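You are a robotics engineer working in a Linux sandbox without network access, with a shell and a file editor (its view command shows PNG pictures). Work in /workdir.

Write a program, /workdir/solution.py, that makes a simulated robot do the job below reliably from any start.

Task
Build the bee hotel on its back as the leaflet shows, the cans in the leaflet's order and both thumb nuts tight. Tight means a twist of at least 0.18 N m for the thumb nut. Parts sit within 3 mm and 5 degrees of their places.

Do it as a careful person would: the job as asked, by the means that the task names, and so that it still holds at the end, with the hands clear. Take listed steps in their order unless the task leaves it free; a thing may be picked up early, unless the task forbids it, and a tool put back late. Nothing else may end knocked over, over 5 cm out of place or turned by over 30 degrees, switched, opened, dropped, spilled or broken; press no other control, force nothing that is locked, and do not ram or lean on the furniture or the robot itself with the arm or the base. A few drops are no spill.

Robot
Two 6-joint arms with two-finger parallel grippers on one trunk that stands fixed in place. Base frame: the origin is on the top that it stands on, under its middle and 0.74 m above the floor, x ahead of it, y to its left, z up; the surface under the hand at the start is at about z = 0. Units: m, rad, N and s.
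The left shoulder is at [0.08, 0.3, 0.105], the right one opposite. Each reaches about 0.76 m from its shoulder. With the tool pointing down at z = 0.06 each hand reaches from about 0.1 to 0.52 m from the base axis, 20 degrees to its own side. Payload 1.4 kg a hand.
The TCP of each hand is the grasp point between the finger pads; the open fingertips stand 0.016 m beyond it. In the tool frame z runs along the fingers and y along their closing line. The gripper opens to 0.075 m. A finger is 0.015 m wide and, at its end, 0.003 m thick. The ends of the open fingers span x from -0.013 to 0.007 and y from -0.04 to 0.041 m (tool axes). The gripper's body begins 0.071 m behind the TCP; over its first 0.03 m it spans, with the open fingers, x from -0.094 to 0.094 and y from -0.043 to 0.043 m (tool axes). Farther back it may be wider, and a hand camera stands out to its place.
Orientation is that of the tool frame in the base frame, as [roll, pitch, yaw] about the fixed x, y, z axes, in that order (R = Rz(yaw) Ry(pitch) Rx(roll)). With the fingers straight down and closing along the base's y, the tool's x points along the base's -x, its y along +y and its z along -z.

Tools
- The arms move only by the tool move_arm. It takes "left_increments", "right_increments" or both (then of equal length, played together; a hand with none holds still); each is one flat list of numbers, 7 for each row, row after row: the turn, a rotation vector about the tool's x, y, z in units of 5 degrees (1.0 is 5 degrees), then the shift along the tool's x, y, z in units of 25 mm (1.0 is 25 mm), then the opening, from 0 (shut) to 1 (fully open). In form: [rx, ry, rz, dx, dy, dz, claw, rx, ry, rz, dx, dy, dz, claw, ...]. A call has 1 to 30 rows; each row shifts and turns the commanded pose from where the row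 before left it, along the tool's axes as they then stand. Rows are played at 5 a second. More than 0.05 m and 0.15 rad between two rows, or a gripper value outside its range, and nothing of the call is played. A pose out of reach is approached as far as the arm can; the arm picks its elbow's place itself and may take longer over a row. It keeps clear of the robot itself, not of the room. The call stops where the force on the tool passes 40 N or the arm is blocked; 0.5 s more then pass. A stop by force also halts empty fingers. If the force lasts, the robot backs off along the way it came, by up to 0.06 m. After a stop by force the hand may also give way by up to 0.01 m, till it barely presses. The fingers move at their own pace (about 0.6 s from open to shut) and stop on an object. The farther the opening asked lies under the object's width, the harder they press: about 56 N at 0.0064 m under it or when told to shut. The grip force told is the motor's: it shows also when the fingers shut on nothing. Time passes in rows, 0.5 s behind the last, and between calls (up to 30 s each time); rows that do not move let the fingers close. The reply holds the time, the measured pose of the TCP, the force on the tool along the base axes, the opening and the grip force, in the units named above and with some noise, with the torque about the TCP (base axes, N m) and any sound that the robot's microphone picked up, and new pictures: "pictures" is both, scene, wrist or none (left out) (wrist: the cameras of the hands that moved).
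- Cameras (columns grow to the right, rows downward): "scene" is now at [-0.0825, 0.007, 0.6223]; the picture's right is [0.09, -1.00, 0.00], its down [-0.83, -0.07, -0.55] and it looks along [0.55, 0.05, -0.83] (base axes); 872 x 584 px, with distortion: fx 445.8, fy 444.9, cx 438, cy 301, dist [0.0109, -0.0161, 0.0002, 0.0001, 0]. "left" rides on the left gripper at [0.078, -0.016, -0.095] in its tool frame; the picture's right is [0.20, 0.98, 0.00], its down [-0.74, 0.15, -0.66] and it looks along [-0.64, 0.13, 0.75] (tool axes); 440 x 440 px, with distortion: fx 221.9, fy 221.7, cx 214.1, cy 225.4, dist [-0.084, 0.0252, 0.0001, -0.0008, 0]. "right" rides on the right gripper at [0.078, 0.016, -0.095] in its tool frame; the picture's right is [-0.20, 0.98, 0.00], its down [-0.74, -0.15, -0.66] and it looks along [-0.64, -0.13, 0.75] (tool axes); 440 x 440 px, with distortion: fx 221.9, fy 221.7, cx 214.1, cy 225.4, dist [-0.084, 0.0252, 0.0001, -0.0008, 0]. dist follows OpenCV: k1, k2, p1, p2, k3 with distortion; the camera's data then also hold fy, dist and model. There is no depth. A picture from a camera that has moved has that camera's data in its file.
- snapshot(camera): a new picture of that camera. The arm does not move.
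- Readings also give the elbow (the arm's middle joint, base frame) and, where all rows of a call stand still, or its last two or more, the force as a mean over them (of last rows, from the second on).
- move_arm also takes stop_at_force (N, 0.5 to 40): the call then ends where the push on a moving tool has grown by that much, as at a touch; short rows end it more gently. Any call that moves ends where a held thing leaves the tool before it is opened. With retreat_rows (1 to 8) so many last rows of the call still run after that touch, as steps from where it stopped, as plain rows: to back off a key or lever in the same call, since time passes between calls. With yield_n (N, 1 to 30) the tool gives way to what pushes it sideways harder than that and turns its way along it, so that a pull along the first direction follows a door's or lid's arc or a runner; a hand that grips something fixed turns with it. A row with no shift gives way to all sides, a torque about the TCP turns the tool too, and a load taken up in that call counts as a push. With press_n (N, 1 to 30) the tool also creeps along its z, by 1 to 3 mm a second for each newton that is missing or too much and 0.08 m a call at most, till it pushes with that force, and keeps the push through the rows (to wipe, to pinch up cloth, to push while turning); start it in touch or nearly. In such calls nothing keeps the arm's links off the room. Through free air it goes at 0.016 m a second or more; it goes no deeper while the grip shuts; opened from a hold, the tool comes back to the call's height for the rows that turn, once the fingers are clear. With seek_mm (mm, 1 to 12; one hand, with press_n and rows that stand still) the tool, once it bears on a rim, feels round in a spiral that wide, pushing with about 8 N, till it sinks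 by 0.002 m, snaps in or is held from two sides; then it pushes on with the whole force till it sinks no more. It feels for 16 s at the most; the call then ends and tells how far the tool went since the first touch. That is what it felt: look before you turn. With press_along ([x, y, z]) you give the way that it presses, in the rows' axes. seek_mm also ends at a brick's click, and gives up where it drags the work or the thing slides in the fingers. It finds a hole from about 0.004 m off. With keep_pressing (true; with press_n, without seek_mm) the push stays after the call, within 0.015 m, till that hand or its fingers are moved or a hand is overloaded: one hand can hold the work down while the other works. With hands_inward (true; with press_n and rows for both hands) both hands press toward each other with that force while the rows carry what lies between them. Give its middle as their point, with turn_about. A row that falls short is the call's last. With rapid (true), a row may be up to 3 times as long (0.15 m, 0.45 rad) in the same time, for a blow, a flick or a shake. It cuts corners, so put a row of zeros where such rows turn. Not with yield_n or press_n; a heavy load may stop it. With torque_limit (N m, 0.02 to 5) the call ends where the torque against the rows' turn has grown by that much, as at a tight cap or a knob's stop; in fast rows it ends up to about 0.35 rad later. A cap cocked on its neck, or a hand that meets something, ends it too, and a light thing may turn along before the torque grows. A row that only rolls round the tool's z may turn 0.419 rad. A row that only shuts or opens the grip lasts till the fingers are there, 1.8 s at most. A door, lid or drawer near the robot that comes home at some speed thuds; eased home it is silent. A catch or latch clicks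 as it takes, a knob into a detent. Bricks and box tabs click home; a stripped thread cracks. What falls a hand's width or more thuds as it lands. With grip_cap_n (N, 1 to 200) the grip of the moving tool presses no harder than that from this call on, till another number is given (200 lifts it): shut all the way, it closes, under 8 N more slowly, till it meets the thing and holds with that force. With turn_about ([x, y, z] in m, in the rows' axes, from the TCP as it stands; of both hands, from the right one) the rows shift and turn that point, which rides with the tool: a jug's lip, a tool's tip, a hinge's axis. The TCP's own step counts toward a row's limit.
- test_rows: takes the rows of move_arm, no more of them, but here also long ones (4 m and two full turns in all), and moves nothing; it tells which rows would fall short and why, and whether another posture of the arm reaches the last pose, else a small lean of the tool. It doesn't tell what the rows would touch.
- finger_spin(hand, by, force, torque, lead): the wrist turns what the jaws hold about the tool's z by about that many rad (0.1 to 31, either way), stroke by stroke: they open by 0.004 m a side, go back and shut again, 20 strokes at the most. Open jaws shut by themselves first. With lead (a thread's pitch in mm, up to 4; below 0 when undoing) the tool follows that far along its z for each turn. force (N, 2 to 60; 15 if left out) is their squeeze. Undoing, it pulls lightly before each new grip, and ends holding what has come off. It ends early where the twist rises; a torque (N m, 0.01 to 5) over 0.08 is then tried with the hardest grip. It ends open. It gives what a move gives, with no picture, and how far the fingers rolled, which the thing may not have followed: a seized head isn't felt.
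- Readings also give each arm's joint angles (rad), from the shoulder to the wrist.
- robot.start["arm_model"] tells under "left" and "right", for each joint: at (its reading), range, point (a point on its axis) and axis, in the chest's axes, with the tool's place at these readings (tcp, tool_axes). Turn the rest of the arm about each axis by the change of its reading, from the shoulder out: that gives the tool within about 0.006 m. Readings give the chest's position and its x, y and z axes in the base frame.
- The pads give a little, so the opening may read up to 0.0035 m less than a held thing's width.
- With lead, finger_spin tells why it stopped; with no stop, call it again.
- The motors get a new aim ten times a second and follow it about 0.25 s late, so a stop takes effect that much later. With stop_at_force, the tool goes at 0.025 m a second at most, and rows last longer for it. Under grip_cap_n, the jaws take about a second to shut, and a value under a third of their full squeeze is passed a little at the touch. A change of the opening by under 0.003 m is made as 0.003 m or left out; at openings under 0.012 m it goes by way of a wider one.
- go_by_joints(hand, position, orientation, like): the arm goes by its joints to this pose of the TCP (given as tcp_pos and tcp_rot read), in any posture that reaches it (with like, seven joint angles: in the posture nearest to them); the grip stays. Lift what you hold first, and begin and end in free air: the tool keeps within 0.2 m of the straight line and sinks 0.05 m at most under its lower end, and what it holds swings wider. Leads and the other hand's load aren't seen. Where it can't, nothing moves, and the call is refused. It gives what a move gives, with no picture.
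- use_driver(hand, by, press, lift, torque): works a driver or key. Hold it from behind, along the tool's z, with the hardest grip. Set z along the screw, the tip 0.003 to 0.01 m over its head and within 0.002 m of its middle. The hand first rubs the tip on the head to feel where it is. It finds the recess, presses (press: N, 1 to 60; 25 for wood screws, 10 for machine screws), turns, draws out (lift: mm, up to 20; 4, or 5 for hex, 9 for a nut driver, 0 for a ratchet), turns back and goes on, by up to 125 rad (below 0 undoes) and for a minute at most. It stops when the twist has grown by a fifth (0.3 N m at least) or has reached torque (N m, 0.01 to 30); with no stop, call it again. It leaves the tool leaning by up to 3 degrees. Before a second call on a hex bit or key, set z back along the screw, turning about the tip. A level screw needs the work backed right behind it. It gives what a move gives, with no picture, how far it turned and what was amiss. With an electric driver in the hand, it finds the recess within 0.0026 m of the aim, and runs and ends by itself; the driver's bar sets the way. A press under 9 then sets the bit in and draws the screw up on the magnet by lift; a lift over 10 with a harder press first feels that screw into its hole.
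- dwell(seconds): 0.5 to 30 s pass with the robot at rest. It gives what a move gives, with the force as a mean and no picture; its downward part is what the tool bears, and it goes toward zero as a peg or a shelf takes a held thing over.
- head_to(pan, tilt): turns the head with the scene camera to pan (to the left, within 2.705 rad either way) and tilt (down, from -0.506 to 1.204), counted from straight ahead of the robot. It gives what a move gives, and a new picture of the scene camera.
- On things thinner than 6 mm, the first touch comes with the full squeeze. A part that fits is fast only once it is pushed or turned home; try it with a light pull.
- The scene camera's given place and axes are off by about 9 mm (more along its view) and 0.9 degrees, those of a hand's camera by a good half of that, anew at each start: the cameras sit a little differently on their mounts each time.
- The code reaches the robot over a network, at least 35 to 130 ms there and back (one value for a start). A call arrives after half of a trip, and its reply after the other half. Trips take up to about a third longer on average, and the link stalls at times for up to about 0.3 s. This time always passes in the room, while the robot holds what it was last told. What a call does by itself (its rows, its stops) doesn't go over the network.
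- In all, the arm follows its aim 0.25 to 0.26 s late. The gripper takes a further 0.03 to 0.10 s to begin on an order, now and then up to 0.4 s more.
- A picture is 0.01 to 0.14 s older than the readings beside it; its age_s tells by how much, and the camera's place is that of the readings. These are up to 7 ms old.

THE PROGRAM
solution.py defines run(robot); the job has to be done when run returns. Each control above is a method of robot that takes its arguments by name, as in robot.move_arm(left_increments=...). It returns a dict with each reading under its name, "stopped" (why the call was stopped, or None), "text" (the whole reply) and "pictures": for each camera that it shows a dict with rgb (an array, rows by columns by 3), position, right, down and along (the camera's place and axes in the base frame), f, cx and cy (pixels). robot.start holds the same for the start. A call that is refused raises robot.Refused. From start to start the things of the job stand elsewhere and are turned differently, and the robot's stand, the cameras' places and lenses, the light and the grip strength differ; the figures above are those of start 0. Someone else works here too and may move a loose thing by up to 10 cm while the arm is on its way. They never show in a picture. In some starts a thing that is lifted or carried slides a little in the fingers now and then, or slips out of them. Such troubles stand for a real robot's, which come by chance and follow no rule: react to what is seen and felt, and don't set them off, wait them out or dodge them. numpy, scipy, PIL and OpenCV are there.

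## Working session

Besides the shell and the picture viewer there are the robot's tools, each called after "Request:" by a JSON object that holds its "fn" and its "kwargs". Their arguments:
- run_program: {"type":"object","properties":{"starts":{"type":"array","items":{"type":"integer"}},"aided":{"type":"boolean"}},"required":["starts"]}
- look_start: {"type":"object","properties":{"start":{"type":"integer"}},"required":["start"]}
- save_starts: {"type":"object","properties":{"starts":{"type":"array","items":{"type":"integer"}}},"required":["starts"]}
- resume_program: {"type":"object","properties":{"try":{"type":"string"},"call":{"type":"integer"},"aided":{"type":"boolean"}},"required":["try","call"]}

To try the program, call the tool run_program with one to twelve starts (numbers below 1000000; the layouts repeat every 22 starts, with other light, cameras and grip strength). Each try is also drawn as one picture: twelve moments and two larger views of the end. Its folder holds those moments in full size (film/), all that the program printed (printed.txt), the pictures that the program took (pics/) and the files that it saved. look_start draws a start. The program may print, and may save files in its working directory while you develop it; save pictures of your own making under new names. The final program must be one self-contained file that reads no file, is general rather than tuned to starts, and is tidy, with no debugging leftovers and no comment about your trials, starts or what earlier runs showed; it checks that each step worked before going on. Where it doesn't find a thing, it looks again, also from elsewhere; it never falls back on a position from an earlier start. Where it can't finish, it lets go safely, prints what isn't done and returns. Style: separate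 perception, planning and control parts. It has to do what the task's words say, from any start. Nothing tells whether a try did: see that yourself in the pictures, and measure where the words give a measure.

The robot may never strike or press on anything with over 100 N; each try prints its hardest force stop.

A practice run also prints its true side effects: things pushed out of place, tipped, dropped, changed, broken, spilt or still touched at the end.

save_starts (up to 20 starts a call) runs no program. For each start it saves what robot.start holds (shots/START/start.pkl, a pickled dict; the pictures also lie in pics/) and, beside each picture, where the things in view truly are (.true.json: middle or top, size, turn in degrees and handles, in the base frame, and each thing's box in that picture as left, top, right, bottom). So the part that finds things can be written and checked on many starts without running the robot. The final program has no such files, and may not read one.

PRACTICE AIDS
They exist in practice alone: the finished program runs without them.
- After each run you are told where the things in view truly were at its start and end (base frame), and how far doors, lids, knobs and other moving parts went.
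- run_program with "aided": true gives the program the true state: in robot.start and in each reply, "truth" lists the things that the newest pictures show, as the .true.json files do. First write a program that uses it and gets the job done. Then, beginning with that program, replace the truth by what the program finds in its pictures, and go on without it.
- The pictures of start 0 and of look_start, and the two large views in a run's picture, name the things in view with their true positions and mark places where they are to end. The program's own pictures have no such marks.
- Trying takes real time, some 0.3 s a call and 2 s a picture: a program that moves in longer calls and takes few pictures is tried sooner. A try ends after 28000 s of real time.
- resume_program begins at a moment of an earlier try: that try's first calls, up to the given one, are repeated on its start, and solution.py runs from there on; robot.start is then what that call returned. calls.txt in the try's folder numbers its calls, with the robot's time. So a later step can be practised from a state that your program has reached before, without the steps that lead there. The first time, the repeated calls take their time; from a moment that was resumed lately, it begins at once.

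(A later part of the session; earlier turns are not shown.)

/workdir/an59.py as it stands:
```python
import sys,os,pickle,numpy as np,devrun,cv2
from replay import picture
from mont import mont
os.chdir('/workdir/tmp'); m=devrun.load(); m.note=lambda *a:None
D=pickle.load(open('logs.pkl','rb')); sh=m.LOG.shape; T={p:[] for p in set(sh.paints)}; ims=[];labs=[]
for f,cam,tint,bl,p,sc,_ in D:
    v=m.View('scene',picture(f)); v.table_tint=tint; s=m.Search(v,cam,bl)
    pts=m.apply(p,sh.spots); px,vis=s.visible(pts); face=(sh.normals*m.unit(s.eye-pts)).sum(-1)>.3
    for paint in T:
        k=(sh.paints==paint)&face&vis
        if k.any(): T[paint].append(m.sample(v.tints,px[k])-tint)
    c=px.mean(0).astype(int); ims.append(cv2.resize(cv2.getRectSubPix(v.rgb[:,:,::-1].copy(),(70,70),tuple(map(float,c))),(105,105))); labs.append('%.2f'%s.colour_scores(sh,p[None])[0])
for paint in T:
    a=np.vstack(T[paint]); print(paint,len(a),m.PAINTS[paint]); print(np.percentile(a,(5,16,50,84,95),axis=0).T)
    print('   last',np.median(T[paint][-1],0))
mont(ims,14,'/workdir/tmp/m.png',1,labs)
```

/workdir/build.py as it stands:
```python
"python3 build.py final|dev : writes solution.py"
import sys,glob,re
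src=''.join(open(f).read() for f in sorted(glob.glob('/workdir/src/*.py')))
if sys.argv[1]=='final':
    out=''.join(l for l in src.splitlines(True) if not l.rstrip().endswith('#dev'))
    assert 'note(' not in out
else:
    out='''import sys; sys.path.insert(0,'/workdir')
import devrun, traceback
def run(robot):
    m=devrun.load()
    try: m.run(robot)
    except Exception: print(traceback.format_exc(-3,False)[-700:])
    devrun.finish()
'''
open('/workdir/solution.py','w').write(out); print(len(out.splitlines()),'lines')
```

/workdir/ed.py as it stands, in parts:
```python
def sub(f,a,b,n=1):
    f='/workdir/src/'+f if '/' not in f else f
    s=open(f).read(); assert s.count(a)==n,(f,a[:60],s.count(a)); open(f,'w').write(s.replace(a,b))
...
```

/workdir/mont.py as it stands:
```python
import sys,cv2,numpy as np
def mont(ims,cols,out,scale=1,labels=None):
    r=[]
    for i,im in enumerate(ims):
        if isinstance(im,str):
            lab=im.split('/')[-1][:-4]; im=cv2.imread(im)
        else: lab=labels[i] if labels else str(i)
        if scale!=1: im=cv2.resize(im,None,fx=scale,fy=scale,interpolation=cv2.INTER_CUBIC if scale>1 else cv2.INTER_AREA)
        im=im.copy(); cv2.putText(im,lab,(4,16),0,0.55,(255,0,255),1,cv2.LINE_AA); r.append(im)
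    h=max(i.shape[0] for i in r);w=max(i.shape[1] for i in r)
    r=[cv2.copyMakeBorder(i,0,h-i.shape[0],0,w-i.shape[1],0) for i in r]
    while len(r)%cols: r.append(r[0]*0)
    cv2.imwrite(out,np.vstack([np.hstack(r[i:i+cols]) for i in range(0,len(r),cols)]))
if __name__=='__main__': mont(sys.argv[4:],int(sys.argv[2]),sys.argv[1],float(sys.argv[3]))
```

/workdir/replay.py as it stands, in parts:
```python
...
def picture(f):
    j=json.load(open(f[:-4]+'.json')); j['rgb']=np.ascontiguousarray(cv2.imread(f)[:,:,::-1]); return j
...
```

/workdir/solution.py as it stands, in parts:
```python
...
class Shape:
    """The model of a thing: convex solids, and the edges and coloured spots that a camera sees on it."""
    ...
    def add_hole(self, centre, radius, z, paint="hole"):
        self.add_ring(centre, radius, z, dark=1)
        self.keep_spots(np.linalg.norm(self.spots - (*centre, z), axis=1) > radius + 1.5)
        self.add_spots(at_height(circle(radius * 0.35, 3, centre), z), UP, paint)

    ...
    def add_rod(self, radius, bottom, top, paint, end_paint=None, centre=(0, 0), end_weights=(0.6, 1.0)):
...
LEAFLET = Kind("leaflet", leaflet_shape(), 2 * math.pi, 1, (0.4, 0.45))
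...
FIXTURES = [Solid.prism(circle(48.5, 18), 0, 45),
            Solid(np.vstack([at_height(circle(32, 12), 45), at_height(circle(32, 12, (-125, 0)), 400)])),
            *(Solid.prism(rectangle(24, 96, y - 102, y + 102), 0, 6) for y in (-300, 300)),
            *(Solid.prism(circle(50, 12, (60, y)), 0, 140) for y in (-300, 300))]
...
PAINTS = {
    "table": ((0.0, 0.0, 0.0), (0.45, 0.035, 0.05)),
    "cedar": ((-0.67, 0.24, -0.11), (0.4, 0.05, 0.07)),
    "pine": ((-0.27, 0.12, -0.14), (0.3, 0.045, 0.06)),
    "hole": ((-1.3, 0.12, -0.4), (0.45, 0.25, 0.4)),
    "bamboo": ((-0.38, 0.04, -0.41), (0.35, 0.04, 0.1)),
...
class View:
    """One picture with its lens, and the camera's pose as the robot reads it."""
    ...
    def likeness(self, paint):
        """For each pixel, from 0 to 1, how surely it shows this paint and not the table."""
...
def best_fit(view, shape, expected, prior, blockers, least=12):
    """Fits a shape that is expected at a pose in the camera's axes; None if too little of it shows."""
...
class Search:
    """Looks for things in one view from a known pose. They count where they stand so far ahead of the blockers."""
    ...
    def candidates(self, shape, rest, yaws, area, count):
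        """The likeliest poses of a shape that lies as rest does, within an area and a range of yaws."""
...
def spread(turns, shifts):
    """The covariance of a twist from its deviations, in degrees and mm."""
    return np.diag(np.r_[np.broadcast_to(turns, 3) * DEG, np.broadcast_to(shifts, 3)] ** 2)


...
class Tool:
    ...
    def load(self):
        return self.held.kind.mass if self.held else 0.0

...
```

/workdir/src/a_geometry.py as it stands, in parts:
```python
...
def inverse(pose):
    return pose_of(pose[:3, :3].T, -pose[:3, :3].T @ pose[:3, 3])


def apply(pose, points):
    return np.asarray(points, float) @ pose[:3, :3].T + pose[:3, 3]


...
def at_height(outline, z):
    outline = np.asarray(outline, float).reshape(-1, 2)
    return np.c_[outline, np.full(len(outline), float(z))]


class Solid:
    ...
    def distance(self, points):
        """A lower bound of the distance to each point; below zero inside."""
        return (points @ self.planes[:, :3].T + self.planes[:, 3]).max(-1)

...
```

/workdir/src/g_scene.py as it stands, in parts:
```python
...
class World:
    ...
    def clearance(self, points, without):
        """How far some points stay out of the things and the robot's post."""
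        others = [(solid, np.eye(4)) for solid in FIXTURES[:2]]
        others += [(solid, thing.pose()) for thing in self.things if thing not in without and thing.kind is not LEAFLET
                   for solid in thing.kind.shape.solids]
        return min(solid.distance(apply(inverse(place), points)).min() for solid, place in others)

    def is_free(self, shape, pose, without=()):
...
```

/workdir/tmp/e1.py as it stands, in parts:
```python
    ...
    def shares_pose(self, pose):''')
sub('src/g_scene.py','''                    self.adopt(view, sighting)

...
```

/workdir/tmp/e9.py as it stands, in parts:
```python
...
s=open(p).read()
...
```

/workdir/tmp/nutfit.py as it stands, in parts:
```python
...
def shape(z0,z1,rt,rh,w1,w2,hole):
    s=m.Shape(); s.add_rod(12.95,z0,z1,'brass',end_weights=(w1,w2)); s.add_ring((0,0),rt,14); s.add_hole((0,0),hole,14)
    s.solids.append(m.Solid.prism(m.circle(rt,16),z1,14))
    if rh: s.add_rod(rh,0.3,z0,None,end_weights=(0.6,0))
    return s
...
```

```bash
cd /workdir && cat src/b_things.py
```

```text
# ======================================================================================
# The kit. A thing's origin is the middle of its foot; the frame's x points to the gable.
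# ======================================================================================

FLOOR, POCKET, SHELF, WALL, STUD_TOP = 10.0, 26.3, 42.5, 56.0, 76.8     # heights in the frame
SLOTS = (-54.8, 11.2)
CORK_HOLES = ((33.9, 53.9), (33.9, -53.9))
LOG_HOLE = (45.8, 0.0)
STUDS = ((87.3, 45.0), (87.3, -45.0))
CAN_SPOTS = ((-86.8, 55.8), (-86.8, 0.0), (-86.8, -55.8))   # left to right, as the leaflet draws them
BLOCK_HOLES = [(x * 13.45, y * 21.0) for x in (1, -1) for y in (3, 1, -1, -3)]
RACK_HOLES = [(x * 21.0, y * 22.0, 6.0) for x in (1, -1) for y in (3, 1, -1, -3)]
STAND_SLOTS = [(-26.0, 0.0, 8.0), (26.0, 0.0, 8.0)]
ROOF_THICKNESS = 14.0
THREAD, THREAD_PITCH, THREAD_MOUTH = 5.7, 1.0, 1.9      # a nut's way down its stud, and how far it sinks before that
BLOCK_SPOT, BLOCK_HOLE_DEPTH = (-21.8, 0.0), 40.0
CAN_COLOURS = ("red", "yellow", "blue")
CAN_DRAWINGS = ((75, 138, 18, 52), (130, 185, 106, 142))    # where the leaflet shows the cans in their places
TURN_STEP = 15 * DEG


def frame_shape():
    shape = Shape()
    outer = np.array([(-126.5, -97), (58.2, -97), (126, 0), (58.2, 97), (-126.5, 97)])
    inner = np.array([(-114.8, -84.8), (51.7, -84.8), (111.5, 0), (51.7, 84.8), (-114.8, 84.8)])
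    for i in range(5):
        shape.add_slab([outer[i - 1], outer[i], inner[i], inner[i - 1]], 0, WALL, "cedar", 45)
    shape.add_slab(inner, 0, FLOOR, "cedar", 45)
    shape.add_slab(rectangle(16.5, 74, -70.3, 70.3), 0, SHELF, "cedar", 45)
    shape.add_walls(outer, 1.5, WALL)
    shape.add_path(inner[1:4], WALL)
    shape.add_path(inner[[4, 0]], WALL)
    shape.add_line((74, -45, SHELF), (74, 45, SHELF))
    for side in (-1, 1):
        cheeks = [slot + half for slot in SLOTS for half in (-4.35, 4.35)]
        notches = zip(np.repeat(cheeks, 2), side * np.array([84.8, 89.8, 89.8, 84.8] * 2))
        shape.add_path([(-114.8, side * 84.8), *notches, (51.7, side * 84.8)], WALL)
        for x in cheeks:
            shape.add_line((x, side * 84.8, FLOOR), (x, side * 84.8, WALL), 0.5)
        shape.add_line((16.5, side * 70.3, SHELF), (55, side * 70.3, SHELF))
    for centre, radius in zip((*CORK_HOLES, LOG_HOLE), (10.95, 10.95, 23.65)):
        shape.add_ring(centre, radius, SHELF)
    for stud in STUDS:
        shape.add_rod(3.05, WALL, STUD_TOP, None, centre=stud, end_weights=(0, 1))
    return shape


def box_shape(depth, length, height, paint, **options):
    shape = Shape()
    shape.add_box(depth, length, height, paint, **options)
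    return shape


def block_shape():
    shape = box_shape(56.2, 168, 62, "pine", foot=1.5)
    for hole in BLOCK_HOLES:
        shape.add_hole(hole, 8.47, 62)
    return shape


def cane_shape():
    shape = Shape()
    shape.add_rod(7.88, 1.2, 72, "bamboo", end_weights=(1, 0))
    shape.add_ring((0, 0), 7.4, 71.6)
    shape.add_ring((0, 0), 4.85, 72, 0.25, dark=1)
    return shape


def can_shape(colour):
    shape = Shape()
    shape.add_rod(26.2, 1.5, 72, colour, "reeds", end_weights=(0.6, 0))
    shape.add_ring((0, 0), 25.0, 72, dark=1)
    return shape


def cork_shape():
    shape = Shape()
    shape.add_rod(10.35, 2, 45, "cork")
    shape.add_hole((0, 0), 2.5, 45)
    return shape


def log_shape():
    shape = Shape()
    shape.add_rod(22.8, 3.5, 54, "bark", "pine")
    shape.add_hole((0, 0), 2.8, 54)
    return shape


def roof_shape():
    shape = Shape()
    outline = np.array([(52.1, 0), (-23.4, 107.8), (-55.2, 107.8), (20.3, 0), (-55.2, -107.8), (-23.4, -107.8)])
    shape.add_slab(outline[:4], 0, ROOF_THICKNESS, "green")
    shape.add_slab(outline[[3, 4, 5, 0]], 0, ROOF_THICKNESS, "green")
    shape.add_walls(outline, 0, ROOF_THICKNESS, 0.6)
    for _, y in STUDS:
        shape.add_ring((0, y), 3.3, ROOF_THICKNESS, dark=1)
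    return shape


def nut_shape(rim=12.1):
    """From the side its flat top stands out, and from above the wider knurl."""
    shape = Shape()
    shape.from_above = nut_shape(12.8) if rim < 12.8 else None
    shape.add_rod(12.95, 3.5, 14, "brass", end_weights=(0.6, 0))
    shape.add_rod(8, 0, 3.5, None, end_weights=(0.6, 0))
    shape.add_ring((0, 0), rim, 14)
    shape.add_hole((0, 0), 3.0, 14)
    return shape


def fallen_nut_shape():
    """With the edges that show from the side and from below."""
    shape = Shape()
    shape.add_rod(12.95, 5.2, 13.6, "brass")
    shape.add_rod(8, 0, 5.2, None, end_weights=(0.3, 0))
    shape.add_ring((0, 0), 2.8, 0, dark=-1)
    shape.add_hole((0, 0), 3.0, 13.6)
    shape.add_spots(np.vstack([at_height(circle(6, 5), 0), at_height(circle(10, 5), 5.2)]), -UP, "brass")
    shape.add_spots(at_height(circle(1, 3), 0), -UP, "hole")
    return shape


def on_leaflet(places):
    """Points of the leaning A3 sheet, given as (to the left of its middle, up from its foot)."""
    places = np.asarray(places, float)
    return places[..., :1] * (0, 1, 0) + places[..., 1:] * (math.sin(30 * DEG), 0, math.cos(30 * DEG)) + 2 * UP


def leaflet_shape():
    shape, facing = Shape(), (-math.cos(30 * DEG), 0, math.sin(30 * DEG))
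    sheet = on_leaflet(rectangle(-210, 210, 0, 298))
    shape.solids.append(Solid(np.vstack([sheet, sheet * (1, 1, 0) + (5, 0, 0)])))
    outlines = [rectangle(-210, 210, 0, 298)[[0, 1, 2, 3, 0]],
                [(134, 62), (139, 35), (139, 26), (87, 12), (66, 53)], [(-73, 53), (-73, 10), (-124, 10), (-124, 53)],
                [(-71, 58), (-99, 79), (-127, 58)]]
    steps = [(y, z) for y in (151, 50, -50, -151) for z in (219, 131)]
    outlines += [np.add(step, [(16, 21), (32, -10), (32, -20), (-14, -31), (-29, 1)]) for step in steps]
    for corners in map(on_leaflet, outlines):
        for start, end in zip(corners, corners[1:]):
            shape.add_line(start, end)
    for centre in [*steps, (102, 47), (-99, 40)]:
        shape.add_spots(on_leaflet(np.add(centre, [(-16, 8), (20, -15), (-8, -20), (2, 15)])), facing, "print")
        shape.add_spots(on_leaflet(np.add(centre, [(-42, 0), (41, 12), (25, -31), (-35, -22)])), facing, "paper")
    margins = [(y, 286) for y in range(-190, 40, 40)] + [(185, 30), (0, 30), (-185, 30)]
    shape.add_spots(on_leaflet(margins), facing, "paper")
    shape.add_spots(on_leaflet([(118, 78), (90, 83), (69, 65), (-78, 61), (-99, 74), (-120, 61)]), facing, "green")
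    return shape


@dataclass(eq=False)
class Kind:
    name: str
    shape: Shape
    period: float = 0.0         # the turn after which it looks the same; 0 for a round thing
    count: int = 1
    least: tuple = (0.5, 0.55)  # the colour score and the edge score at which it counts as found
    contents: tuple = ()        # (kind, place) of what stands in it at first
    width: float = 0.0          # between the fingers
    depth: float = 0.0          # how far the fingertips reach below its top
    mass: float = 0.0           # kg
    lead_in: float = 2.0        # how far off sideways it still finds its seat
    holds: tuple = ((0.0, 0.0, 0.0),)   # where to grip it: x, y and the heading along the fingers' faces
    roomy: bool = False         # whether its seat leaves it room to stand off its place
    twist: float = 0.0          # how far it is turned in its seat before it is let go
    righted: "Kind" = None      # what a fallen part becomes by a quarter turn towards standing
    quarter: np.ndarray = None  # the axes of that kind in its own

    @property
    def upright(self):
        return self.righted.upright if self.righted else self

    @property
    def standing(self):
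        """The axes of the upright kind in its own."""
        return self.quarter @ self.righted.standing if self.righted else np.eye(4)

    @property
    def height(self):
        return self.shape.corners()[:, 2].max()

    @property
    def foot(self):
        """The corners of its foot; just the middle for a round thing."""
        corners = self.shape.corners()
        return corners[corners[:, 2] < 0.1] if self.period else np.zeros((1, 3))

    def turns(self):
        """The turns about its axis that leave it the same."""
        return level_poses([(0, 0, yaw) for yaw in np.arange(0, 2 * math.pi - 1e-6, self.period or TURN_STEP)])


def tipped(kind, name, yaw, period, depth, holds, shape=None):
    """The form of a fallen part from which a quarter turn about its y axis leads to a kind, turned by yaw."""
    rotation = turn([0, 90 * DEG, 0]) @ turn([0, 0, yaw])
    corners = kind.shape.corners() @ rotation.T
    low, high = corners.min(0), corners.max(0)
    quarter = pose_of(rotation, -(low + high) / 2 * (1, 1, 0) - low[2] * UP)
    shape, holds = Shape().with_contents([(shape or kind.shape, quarter)]), itertools.product(holds, [0], (0, math.pi))
    return replace(kind, name=f"{kind.upright.name} {name}", shape=shape, period=period, width=high[1] - low[1],
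                   depth=depth, holds=tuple(holds), twist=0.0, righted=kind, quarter=quarter)


def with_underside(kind, paint):
    shape = kind.shape.with_contents([])
    shape.add_spots(at_height(np.vstack([circle(0.39 * kind.width, 10), circle(1, 3)]), 0), -UP, paint)
    return shape


def fallen_rod(kind, shape=None):
    """A round part on its side and, given a shape that tells its ends apart, on its head."""
    radius, end = kind.width / 2, kind.height / 2 - min(0.3 * kind.height, 12)
    period, depth = math.pi * (2 if shape else 1), radius + min(radius - 1.5, 11)
    lying = tipped(kind, "on its side", 0, period, depth, (end, 0, -end), shape)
    return (lying, tipped(lying, "on its head", 0, 0, max(kind.depth, 12.5), [0])) if shape else (lying,)


def fallen_box(kind, period, depth):
    """A long part on its end, and on the side that it can only leave by way of that."""
    end = tipped(kind, "on its end", 90 * DEG, period, 70, [kind.height / 2 - 10])
    return end, tipped(end, "on its side", 90 * DEG, period, depth, (10, 35, -35))


DIVIDER = Kind("divider", box_shape(8.1, 177.6, 45, "pine", foot=0.7), math.pi, 2, (0.4, 0.5),
               width=8.1, depth=11.5, mass=0.035, lead_in=1.0, holds=((0, -16, 90 * DEG),))
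BLOCK = Kind("block", block_shape(), math.pi, 1, (0.5, 0.66),
             width=56.2, depth=14, mass=0.25, holds=((0, 0, 90 * DEG),))
CANE = Kind("cane", cane_shape(), 0, 8, width=15.7, depth=15, mass=0.008, lead_in=1.6)
CANS = {colour: Kind(f"{colour} can", can_shape(colour), 0, 1, (0.45, 0.58),
                     width=52.4, depth=20, mass=0.06, roomy=True) for colour in CAN_COLOURS}
CORK = Kind("cork", cork_shape(), 0, 2, (0.65, 0.55), width=20.7, depth=11, mass=0.004)
LOG = Kind("log", log_shape(), 0, 1, (0.55, 0.6), width=45.6, depth=18, mass=0.05)
ROOF = Kind("roof", roof_shape(), 2 * math.pi, 1, (0.42, 0.6), width=26.0, depth=11.5, mass=0.05, lead_in=1.0,
            holds=tuple((36.2 - 0.7 * y, side * y, side * -55 * DEG + back)
                        for y in (24, 70) for side in (-1, 1) for back in (0, math.pi)))
NUT = Kind("thumb nut", nut_shape(), 0, 2, (0.6, 0.6), width=25.9, depth=10.5, mass=0.03, lead_in=0.8, twist=30 * DEG)
FRAME = Kind("frame", frame_shape(), 2 * math.pi, 1, (0.5, 0.6))
LEAFLET = Kind("leaflet", leaflet_shape(), 2 * math.pi, 1, (0.4, 0.45))
RACK = Kind("rack", box_shape(80, 180, 26, "grey"), math.pi, 1, (0.45, 0.55),
            tuple((CANE, hole) for hole in RACK_HOLES))
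STAND = Kind("stand", box_shape(90, 100, 22, "grey", pitch=12), math.pi, 1, (0.33, 0.48),
             tuple((DIVIDER, slot) for slot in STAND_SLOTS))
ON_THE_TABLE = (FRAME, LEAFLET, RACK, BLOCK, STAND, ROOF, *CANS.values(), LOG, NUT, CORK)
FALLEN = {DIVIDER: fallen_box(DIVIDER, math.pi, 7), BLOCK: fallen_box(BLOCK, 2 * math.pi, 20), ROOF: (),
          CANE: fallen_rod(CANE), LOG: fallen_rod(LOG), CORK: fallen_rod(CORK, with_underside(CORK, "cork")),
          NUT: fallen_rod(NUT, fallen_nut_shape()),
          **{can: fallen_rod(can, with_underside(can, colour)) for colour, can in CANS.items()}}


# ======================================================================================
# The robot's body. The gripper is given in the tool's axes, x towards its camera.
# ======================================================================================

HANDS = ("left", "right")
FINGERTIP = 16.0
FULL_OPENING, FULL_GRIP = 75.0, 200
FIXTURES = [Solid.prism(circle(48.5, 18), 0, 45),
            Solid(np.vstack([at_height(circle(32, 12), 45), at_height(circle(32, 12, (-125, 0)), 400)])),
            *(Solid.prism(rectangle(24, 96, y - 102, y + 102), 0, 6) for y in (-300, 300)),
            *(Solid.prism(circle(50, 12, (60, y)), 0, 140) for y in (-300, 300))]
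# Hulls round the plates on which the arms stand.
ARM_FEET = [Solid([*at_height(rectangle(24, 96, y - 102, y + 102), 0), *at_height(circle(36, 12, (60, y)), 70)])
            for y in (-300, 300)]
# Capsules that the robot keeps its hands out of: two ends and a radius.
BODY_ZONES = [((44, 0, 0), (-172, 0, 500), 39), ((0, 0, 28), (0, 0, 30), 71),
              *(((61, y, 0), (61, y, 139), 60) for y in (-300, 300)),
              *(((65, y - 80, 41), (65, y + 80, 41), 51) for y in (-300, 300))]


def other_hand(hand):
    return HANDS[1 - HANDS.index(hand)]


@functools.lru_cache(maxsize=None)
def gripper_solids(opening):
    """Two tips, two finger roots, the rail, the motor and the camera."""
    def finger(side, sections):
        return Solid([(x, side * (opening / 2 + y), z) for z, back, thickness in sections
                      for x, y in ((7.5, 0), (7.5, thickness), (back, 0), (back, thickness / 2))])

    tips = [finger(side, [(FINGERTIP, -5, 2.8), (-13.5, -30, 7.6)]) for side in (-1, 1)]
    roots = [finger(side, [(-13.5, -30, 7.6), (-52, -64, 25), (-71, -70, 25)]) for side in (-1, 1)]
    camera = ((58, -75), (94, -85), (100, -118), (-10, -135), (-10, -100))
    return (*tips, *roots, Solid.prism(rectangle(-108, 5, -50, 50), -101, -69),
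            Solid.prism(circle(36, 8, (-44, 0)), -200, -100), Solid([(x, y, z) for y in (-40, 40) for x, z in camera]))


def guard_points(hand, opening):
    """The points of a gripper that must not enter a zone round the robot's body."""
    flank = ((-5, opening / 2 + 12, -7), (-43, opening / 2 + 26, -48), (-79, 50, -70), (-5, 50, -60))
    across = [(x, side * y, z) for x, y, z in flank for side in (-1, 0, 1)]
    return np.array([*across, (-22, 0, -206), (80, -18 if hand == "left" else 18, -118)], float)


def finger_shape(hand, opening):
    """The edges by which a hand's camera sees its own fingers."""
    shape, near = Shape(), -1 if hand == "left" else 1
    for side, outer, inner in (
            (near, [(6.6, 2.8, 14), (6.7, 7.6, -13.4), (6.7, 25.2, -55.6), (6.4, 25.3, -63.8)], (-0.6, 2.5)),
            (-near, [(6.6, 3.0, 14), (7.1, 7.4, -13.7), (6.7, 23.1, -50.3), (5.3, 24.7, -63.3)], (-0.3, 2.5))):
        for path in (outer, [(-6.0, inner[0], 12), (-52.8, inner[1], -40)]):
            corners = (np.array(path) + (0, opening / 2, 0)) * (1, side, 1)
            for start, end in zip(corners, corners[1:]):
                shape.add_line(start, end)
    return shape


def arm_solids(linkage):
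    """Hulls round the links at their home pose, each with the number of the joint that carries it."""
    def hull(*balls):
        ball = np.vstack([at_height(circle(1, 8), 0), *(at_height(circle(0.65, 4), z) for z in (0.9, -0.9))])
        return Solid(np.vstack([centre + radius * ball for centre, radius in balls]))

    foot, shoulder, elbow, knuckle, yaw, _ = linkage.pivots
    back = unit(np.cross(knuckle - elbow, linkage.axes[2]))
    return [(0, hull((foot - 35 * UP, 48), (foot, 48), (shoulder, 48))), (1, hull((shoulder, 40), (elbow, 44))),
            (2, hull((elbow, 52), (elbow + 60 * back + 0.25 * (knuckle - elbow), 52))),
            (2, hull((elbow + 60 * back + 0.25 * (knuckle - elbow), 44), (knuckle + 25 * back, 50))),
            (3, hull((knuckle, 44), (yaw, 38)))]
```

```bash
cd /workdir && python3 an59.py && cat ed.py && python3 an57.py 063_start129
```

```text
pine 841 ((-0.27, 0.12, -0.14), (0.3, 0.045, 0.06))
[[-0.39 -0.32 -0.15  0.    0.09]
 [ 0.03  0.06  0.09  0.13  0.15]
 [-0.17 -0.14 -0.09 -0.01  0.02]]
   last [0.15 0.04 0.02]
hole 252 ((-1.3, 0.12, -0.4), (0.45, 0.25, 0.4))
[[-1.61 -1.39 -0.99 -0.71 -0.52]
 [ 0.12  0.17  0.25  0.36  0.39]
 [-0.57 -0.49 -0.36 -0.2  -0.11]]
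   last [-0.9   0.22 -0.24]
bark 905 ((-1.08, 0.065, 0.045), (0.3, 0.05, 0.07))
[[-1.4  -1.23 -0.99 -0.75 -0.6 ]
 [ 0.    0.02  0.05  0.08  0.1 ]
 [-0.01  0.02  0.07  0.11  0.14]]
   last [-0.89  0.03  0.1 ]
def sub(f,a,b,n=1):
    f='/workdir/src/'+f if '/' not in f else f
    s=open(f).read(); assert s.count(a)==n,(f,a[:60],s.count(a)); open(f,'w').write(s.replace(a,b))
def between(f,a,b,new):
    "replace from the start of a up to the start of b (None: the end)"
    f='/workdir/src/'+f if '/' not in f else f
    s=open(f).read(); assert s.count(a)==1,(f,a,s.count(a)); i=s.index(a); j=len(s) if b is None else s.index(b,i+1); open(f,'w').write(s[:i]+new+s[j:])
   adopt frame (365.8 92.7 0.0 y5.0 l0.0) 0.88/0.79 merit 0.48 n546
   adopt leaflet (523.2 108.9 0.0 y0.7 l0.0) 0.61/0.64 merit 0.40 n362
   adopt rack (269.5 -154.7 0.0 y5.9 l0.0) 0.69/0.85 merit 0.54 n493
   adopt block (357.6 397.1 0.0 y-174.8 l0.0) 0.70/0.88 merit 0.41 n195
   adopt stand (453.8 354.3 0.0 y-179.8 l0.0) 0.39/0.64 merit 0.22 n99
   adopt roof (467.8 -145.8 0.0 y0.5 l0.0) 0.94/0.90 merit 0.71 n177
   adopt red can (176.6 174.5 0.0 y0.0 l0.0) 0.83/0.76 merit 0.45 n89
   adopt blue can (287.0 570.3 0.0 y-0.0 l0.0) 0.54/0.90 merit 0.29 n31
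   adopt thumb nut (406.2 -293.3 0.0 y0.0 l0.0) 0.84/0.81 merit 0.45 n50
   adopt thumb nut (354.8 -317.6 0.0 y-0.0 l0.0) 0.69/0.80 merit 0.27 n49
   adopt cork (359.8 -265.9 0.0 y0.0 l0.0) 0.89/0.75 merit 0.44 n64
   adopt cork (186.3 64.6 0.0 y-0.0 l0.0) 0.89/0.73 merit 0.43 n64
5
   log: ['0.56/0.57@543,11', '0.50/0.36@461,283', '0.53/0.27@318,432']
7
   log: ['0.51/0.50@546,14', '0.51/0.31@474,284']
9
   log: ['0.55/0.55@547,10', '0.49/0.38@473,285', '0.50/0.26@326,438']
['yellow can', 'log']
0.4072229438250836 [ 227. -376.    0.]
hole 3 1.0 [-0.27  0.06 -0.03] [0.29 0.05 0.04] 0.34681544 ((-1.3, 0.12, -0.4), (0.45, 0.25, 0.4))
pine 10 1.0 [-0.47  0.06  0.  ] [0.42 0.03 0.07] 0.28788942 ((-0.27, 0.12, -0.14), (0.3, 0.045, 0.06))
bark 15 1.0 [-0.66  0.01  0.1 ] [0.42 0.04 0.05] 0.44032565 ((-1.08, 0.065, 0.045), (0.3, 0.05, 0.07))
[(np.float64(0.51), array([541.,  16.])), (np.float64(0.5), array([477., 282.])), (np.float64(0.48), array([475., 400.])), (np.float64(0.47), array([407., 314.])), (np.float64(0.45), array([232., 100.])), (np.float64(0.45), array([233.,  78.])), (np.float64(0.45), array([456., 272.])), (np.float64(0.42), array([ 227., -376.])), (np.float64(0.41), array([220., 167.])), (np.float64(0.41), array([428., 302.]))]
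```

View /workdir/tmp/m.png

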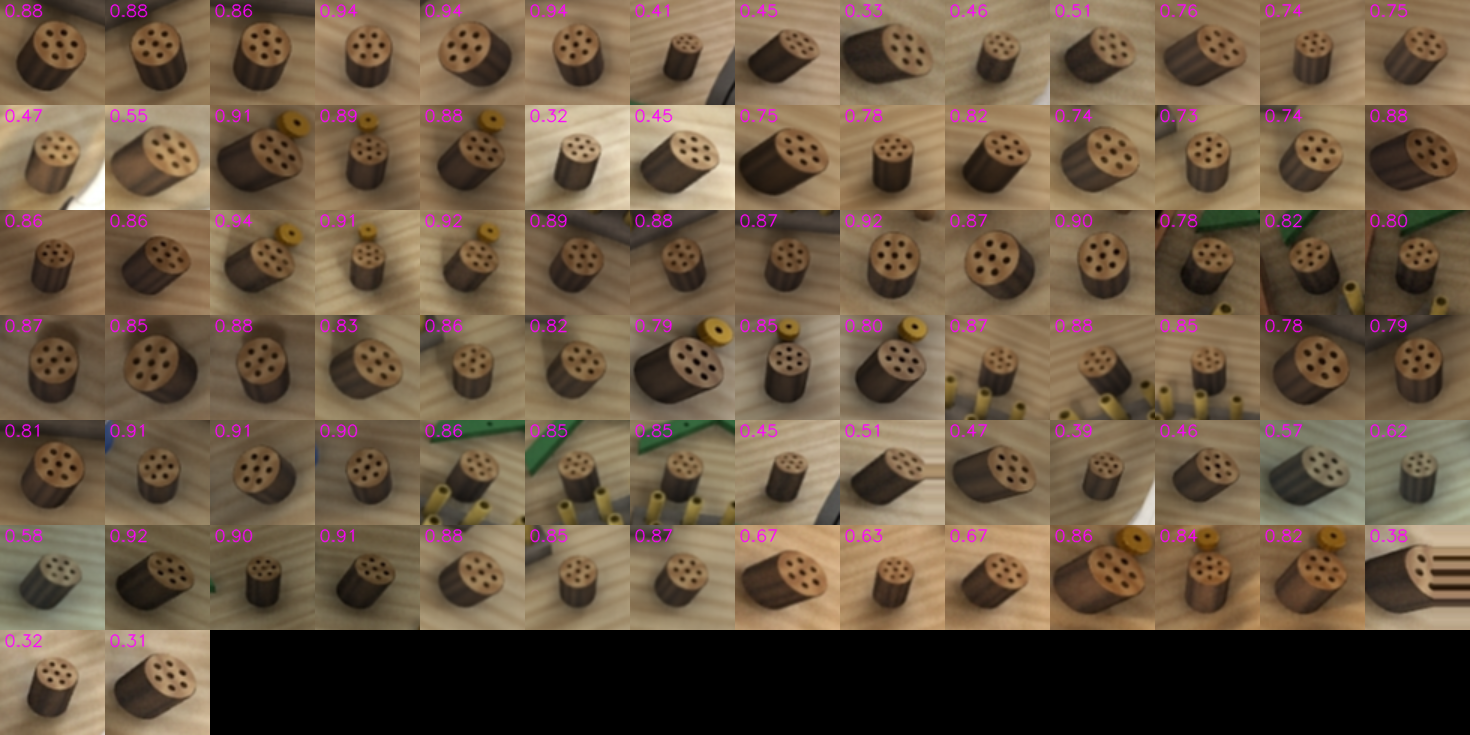

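```bash
cd /workdir && cp -r src bak/src_ctx17a && PYTHONPATH=. python3 - <<'E'
from ed import *
sub('g_scene.py','''        others = [(solid, np.eye(4)) for solid in FIXTURES[:2]]
        others += [(solid, thing.pose()) for thing in self.things if thing not in without and thing.kind is not LEAFLET
                   for solid in thing.kind.shape.solids]
        return min(solid.distance(apply(inverse(place), points)).min() for solid, place in others)
''','''        others = [(solid, np.eye(4), 0) for solid in FIXTURES[:2]]
        others += [(solid, thing.pose(), 8 * (thing.kind is LEAFLET))
                   for thing in self.things if thing not in without for solid in thing.kind.shape.solids]
        return min(solid.distance(apply(inverse(place), points)).min() + doubt for solid, place, doubt in others)
''')
E
sed -n 1,169p src/a_geometry.py | grep -n "def distance" -A8
cat > an60.py <<'E'
import sys,os,pickle,numpy as np,devrun,cv2
from replay import picture
os.chdir('/workdir/tmp'); m=devrun.load(); m.note=lambda *a:None
D=pickle.load(open('logs.pkl','rb'))
base=m.View.likeness
def variant(name):
    m.PAINTS['bark']=((-1.08, 0.065, 0.045), (0.3, 0.05, 0.07)); m.View.likeness=base
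    top='pine'
    if name!='old':
        m.PAINTS['bark']=((-1.0,0.05,0.065),(0.3,0.045,0.06))
        m.PAINTS['grain']=((-0.12,0.085,-0.075),(0.28,0.045,0.07)); top='grain'
    if name.startswith('free'):
        k=float(name[4:])
        def lk(self,paint):
            if paint!='grain': return base(self,paint)
            if paint not in self.likenesses:
                mean,dev=np.float32(m.PAINTS[paint]); own=1/(1+(((self.tints-self.table_tint-mean)/dev)**2).sum(-1)/6)**4
                self.likenesses[paint]=own/(own+k*self.likeness('table')+0.04)
            return self.likenesses[paint]
        m.View.likeness=lk
    sh=m.Shape(); sh.add_rod(22.8,3.5,54,'bark',top); sh.add_hole((0,0),2.8,54); return sh
kinds={k.name:k for k in (*m.ON_THE_TABLE,m.CANE,m.DIVIDER)}
for name in sys.argv[1:]:
    sh=variant(name); T=[];F=[]
    for f,cam,tint,bl,p,sc,things in D:
        v=m.View('scene',picture(f)); v.table_tint=tint; s=m.Search(v,cam,bl)
        true=(0,0); false=[]
        for col,pose in s.candidates(sh,np.eye(4),(0,0),m.TABLE_AREA,4):
            c=m.at_height(pose[None,:2,3],5)
            if min(so.distance(m.apply(m.inverse(pl),c)).min()+8*(n=='leaflet') for n,pl in things for so in kinds[n].shape.solids)<=6: continue
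            fit=m.best_fit(v,sh,m.inverse(cam)@pose,m.spread((.3,.3,.01),(4,4,1.5)),bl)
            if not fit: continue
            if np.linalg.norm(pose[:2,3]-p[:2,3])<15: true=max(true,(col,fit.score))
            else: false.append((col,fit.score,f[14:],pose[:2,3].round()))
        T.append(true); F+=false
    T=np.array(T); print(name,'true colour pct',np.percentile(T[:,0],(0,3,5,10,20,50)).round(2),'edge',np.percentile(T[:,1],(0,3,5,10,20,50)).round(2))
    print('   lowest',sorted(map(tuple,T.round(2).tolist()))[:14])
    for x in sorted(F,key=lambda x:-(x[0]+x[1]+min(0,x[1]-.6)))[:8]: print('   false %.2f %.2f'%x[:2],*x[2:])
E
python3 build.py dev >/dev/null; (python3 an60.py old new > tmp/o1.txt &  python3 an60.py free0.3 free0 > tmp/o2.txt; wait); cat tmp/o1.txt tmp/o2.txt; cp bak/final_ctx16d.py solution.py
```

```text
100:def distance_to_segment(points, start, end):
101-    span, offsets = np.subtract(end, start), points - start
102-    shares = np.clip((offsets * span).sum(-1) / (span * span).sum(-1), 0, 1)
103-    return np.linalg.norm(offsets - shares[..., None] * span, axis=-1)
104-
105-
106-def wrap(angle, period=2 * math.pi):
107-    return (angle + period / 2) % period - period / 2
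108-
--
158:    def distance(self, points):
159-        """A lower bound of the distance to each point; below zero inside."""
160-        return (points @ self.planes[:, :3].T + self.planes[:, 3]).max(-1)
161-
162-    def hides(self, eye, points, margin):
163-        """Whether the body, grown by margin, lies between the eye and each point."""
164-        gap = self.planes[:, :3] @ eye + self.planes[:, 3] - margin
165-        rate = (points - eye) @ self.planes[:, :3].T
166-        reach = -gap / np.where(np.abs(rate) < 1e-9, 1e-9, rate)
old true colour pct [0.   0.   0.   0.   0.57 0.84] edge [0.   0.   0.   0.   0.72 0.79]
   lowest [(0.0, 0.0), (0.0, 0.0), (0.0, 0.0), (0.0, 0.0), (0.0, 0.0), (0.0, 0.0), (0.0, 0.0), (0.0, 0.0), (0.0, 0.0), (0.0, 0.0), (0.0, 0.0), (0.0, 0.0), (0.0, 0.0), (0.0, 0.0)]
   false 0.59 0.83 060_start112/pics/005_scene.png [ 366. -306.]
   false 0.56 0.84 060_start112/pics/009_scene.png [ 376. -296.]
   false 0.59 0.81 060_start112/pics/007_scene.png [ 371. -304.]
   false 0.56 0.83 046_start49/pics/005_scene.png [ 280. -276.]
   false 0.53 0.85 060_start112/pics/009_scene.png [ 371. -317.]
   false 0.55 0.79 046_start49/pics/009_scene.png [ 272. -281.]
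   false 0.51 0.82 046_start27/pics/009_scene.png [ 258. -297.]
   false 0.53 0.72 048_start16/pics/007_scene.png [151. 102.]
new true colour pct [0.   0.58 0.59 0.69 0.77 0.86] edge [0.   0.72 0.72 0.74 0.78 0.81]
   lowest [(0.0, 0.0), (0.49, 0.88), (0.57, 0.81), (0.58, 0.83), (0.58, 0.87), (0.61, 0.83), (0.65, 0.8), (0.68, 0.82), (0.68, 0.83), (0.69, 0.81), (0.7, 0.8), (0.7, 0.81), (0.7, 0.85), (0.73, 0.84)]
   false 0.54 0.84 060_start112/pics/009_scene.png [ 370. -303.]
   false 0.56 0.81 046_start49/pics/007_scene.png [ 272. -281.]
   false 0.54 0.82 046_start49/pics/005_scene.png [ 280. -288.]
   false 0.51 0.85 060_start112/pics/009_scene.png [ 405. -301.]
   false 0.53 0.83 060_start112/pics/005_scene.png [ 360. -310.]
   false 0.53 0.81 060_start112/pics/007_scene.png [ 368. -303.]
   false 0.50 0.85 060_start112/pics/009_scene.png [ 392. -287.]
   false 0.53 0.82 046_start46/pics/007_scene.png [ 365. -303.]
free0.3 true colour pct [0.   0.67 0.7  0.74 0.8  0.87] edge [0.   0.72 0.72 0.74 0.78 0.81]
   lowest [(0.0, 0.0), (0.52, 0.88), (0.65, 0.83), (0.68, 0.81), (0.7, 0.79), (0.7, 0.83), (0.71, 0.87), (0.72, 0.82), (0.73, 0.8), (0.75, 0.81), (0.76, 0.81), (0.76, 0.83), (0.77, 0.85), (0.78, 0.78)]
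   false 0.59 0.82 046_start49/pics/005_scene.png [ 288. -298.]
   false 0.58 0.83 046_start49/pics/005_scene.png [ 280. -278.]
   false 0.55 0.85 046_start48/pics/007_scene.png [ 263. -354.]
   false 0.55 0.85 053_start106/pics/009_scene.png [ 418. -602.]
   false 0.56 0.84 060_start112/pics/005_scene.png [ 382. -331.]
   false 0.55 0.84 060_start112/pics/009_scene.png [ 370. -303.]
   false 0.55 0.85 060_start112/pics/009_scene.png [ 405. -301.]
   false 0.56 0.83 045_start40/pics/009_scene.png [ 424. -594.]
free0 true colour pct [0.   0.72 0.76 0.81 0.83 0.88] edge [0.   0.72 0.72 0.74 0.78 0.81]
   lowest [(0.0, 0.0), (0.56, 0.87), (0.69, 0.83), (0.75, 0.73), (0.75, 0.82), (0.77, 0.79), (0.78, 0.72), (0.78, 0.78), (0.8, 0.78), (0.81, 0.8), (0.81, 0.81), (0.81, 0.82), (0.81, 0.85), (0.82, 0.81)]
   false 0.64 0.85 060_start112/pics/009_scene.png [ 386. -330.]
   false 0.64 0.84 060_start112/pics/005_scene.png [ 382. -331.]
   false 0.60 0.86 046_start48/pics/009_scene.png [ 296. -358.]
   false 0.62 0.85 046_start48/pics/007_scene.png [ 279. -381.]
   false 0.64 0.81 045_start36/pics/005_scene.png [155. 150.]
   false 0.63 0.82 046_start49/pics/005_scene.png [ 280. -288.]
   false 0.64 0.81 045_start36/pics/007_scene.png [164. 147.]
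   false 0.64 0.81 048_start8/pics/009_scene.png [377.  89.]
```

```bash
cd /workdir && sed -i 's/if np.linalg.norm(pose\[:2,3\]-p\[:2,3\])<15/if np.linalg.norm((cam@fit.pose)[:2,3]-p[:2,3])<10/' an60.py && python3 build.py dev >/dev/null; (python3 an60.py old new > tmp/o1.txt &  python3 an60.py free0.3 free0 > tmp/o2.txt; wait); cat tmp/o1.txt tmp/o2.txt; cp bak/final_ctx16d.py solution.py
```

```text
old true colour pct [0.   0.   0.   0.   0.57 0.84] edge [0.   0.   0.   0.   0.72 0.79]
   lowest [(0.0, 0.0), (0.0, 0.0), (0.0, 0.0), (0.0, 0.0), (0.0, 0.0), (0.0, 0.0), (0.0, 0.0), (0.0, 0.0), (0.0, 0.0), (0.0, 0.0), (0.0, 0.0), (0.0, 0.0), (0.0, 0.0), (0.0, 0.0)]
   false 0.62 0.42 053_start104/pics/007_scene.png [544.  92.]
   false 0.67 0.39 045_start36/pics/009_scene.png [550. 303.]
   false 0.56 0.43 053_start106/pics/009_scene.png [254.  84.]
   false 0.68 0.37 045_start36/pics/005_scene.png [542. 305.]
   false 0.66 0.38 048_start8/pics/005_scene.png [553. 216.]
   false 0.51 0.45 045_start44/pics/007_scene.png [324. 196.]
   false 0.66 0.38 048_start8/pics/009_scene.png [550. 212.]
   false 0.55 0.43 045_start36/pics/005_scene.png [561. 319.]
new true colour pct [0.   0.58 0.59 0.69 0.77 0.86] edge [0.   0.72 0.72 0.74 0.78 0.81]
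   lowest [(0.0, 0.0), (0.49, 0.88), (0.57, 0.81), (0.58, 0.83), (0.58, 0.87), (0.61, 0.83), (0.65, 0.8), (0.68, 0.82), (0.68, 0.83), (0.69, 0.81), (0.7, 0.8), (0.7, 0.81), (0.7, 0.85), (0.73, 0.84)]
   false 0.48 0.70 045_start44/pics/007_scene.png [260. 234.]
   false 0.54 0.48 046_start47/pics/005_scene.png [542.   8.]
   false 0.61 0.42 048_start8/pics/009_scene.png [549. 209.]
   false 0.50 0.47 045_start44/pics/009_scene.png [ 164. -365.]
   false 0.58 0.41 053_start104/pics/007_scene.png [543.  93.]
   false 0.58 0.41 053_start104/pics/005_scene.png [547.  96.]
   false 0.58 0.41 053_start107/pics/007_scene.png [541.  16.]
   false 0.51 0.44 046_start46/pics/009_scene.png [542.  -1.]
free0.3 true colour pct [0.   0.67 0.7  0.74 0.8  0.87] edge [0.   0.72 0.72 0.74 0.78 0.81]
   lowest [(0.0, 0.0), (0.52, 0.88), (0.65, 0.83), (0.68, 0.81), (0.7, 0.79), (0.7, 0.83), (0.71, 0.87), (0.72, 0.82), (0.73, 0.8), (0.75, 0.81), (0.76, 0.81), (0.76, 0.83), (0.77, 0.85), (0.78, 0.78)]
   false 0.55 0.47 046_start47/pics/005_scene.png [541.   8.]
   false 0.62 0.43 048_start8/pics/009_scene.png [549. 208.]
   false 0.64 0.38 048_start8/pics/005_scene.png [553. 214.]
   false 0.58 0.41 053_start104/pics/007_scene.png [543.  93.]
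   false 0.58 0.41 053_start104/pics/005_scene.png [547.  96.]
   false 0.59 0.41 046_start45/pics/007_scene.png [380. 113.]
   false 0.52 0.44 046_start46/pics/009_scene.png [542.  -1.]
   false 0.59 0.41 053_start107/pics/007_scene.png [541.  16.]
free0 true colour pct [0.   0.72 0.76 0.81 0.83 0.88] edge [0.   0.72 0.72 0.74 0.78 0.81]
   lowest [(0.0, 0.0), (0.56, 0.87), (0.69, 0.83), (0.75, 0.73), (0.75, 0.82), (0.77, 0.79), (0.78, 0.72), (0.78, 0.78), (0.8, 0.78), (0.81, 0.8), (0.81, 0.81), (0.81, 0.82), (0.81, 0.85), (0.82, 0.81)]
   false 0.54 0.58 048_start3/pics/005_scene.png [186. 396.]
   false 0.60 0.51 060_start113/pics/005_scene.png [203. 411.]
   false 0.63 0.44 048_start8/pics/009_scene.png [549. 208.]
   false 0.56 0.47 046_start47/pics/005_scene.png [541.   8.]
   false 0.58 0.45 048_start16/pics/009_scene.png [172. 388.]
   false 0.56 0.46 060_start113/pics/007_scene.png [200. 406.]
   false 0.59 0.43 060_start113/pics/009_scene.png [199. 406.]
   false 0.59 0.42 048_start3/pics/009_scene.png [189. 411.]
```

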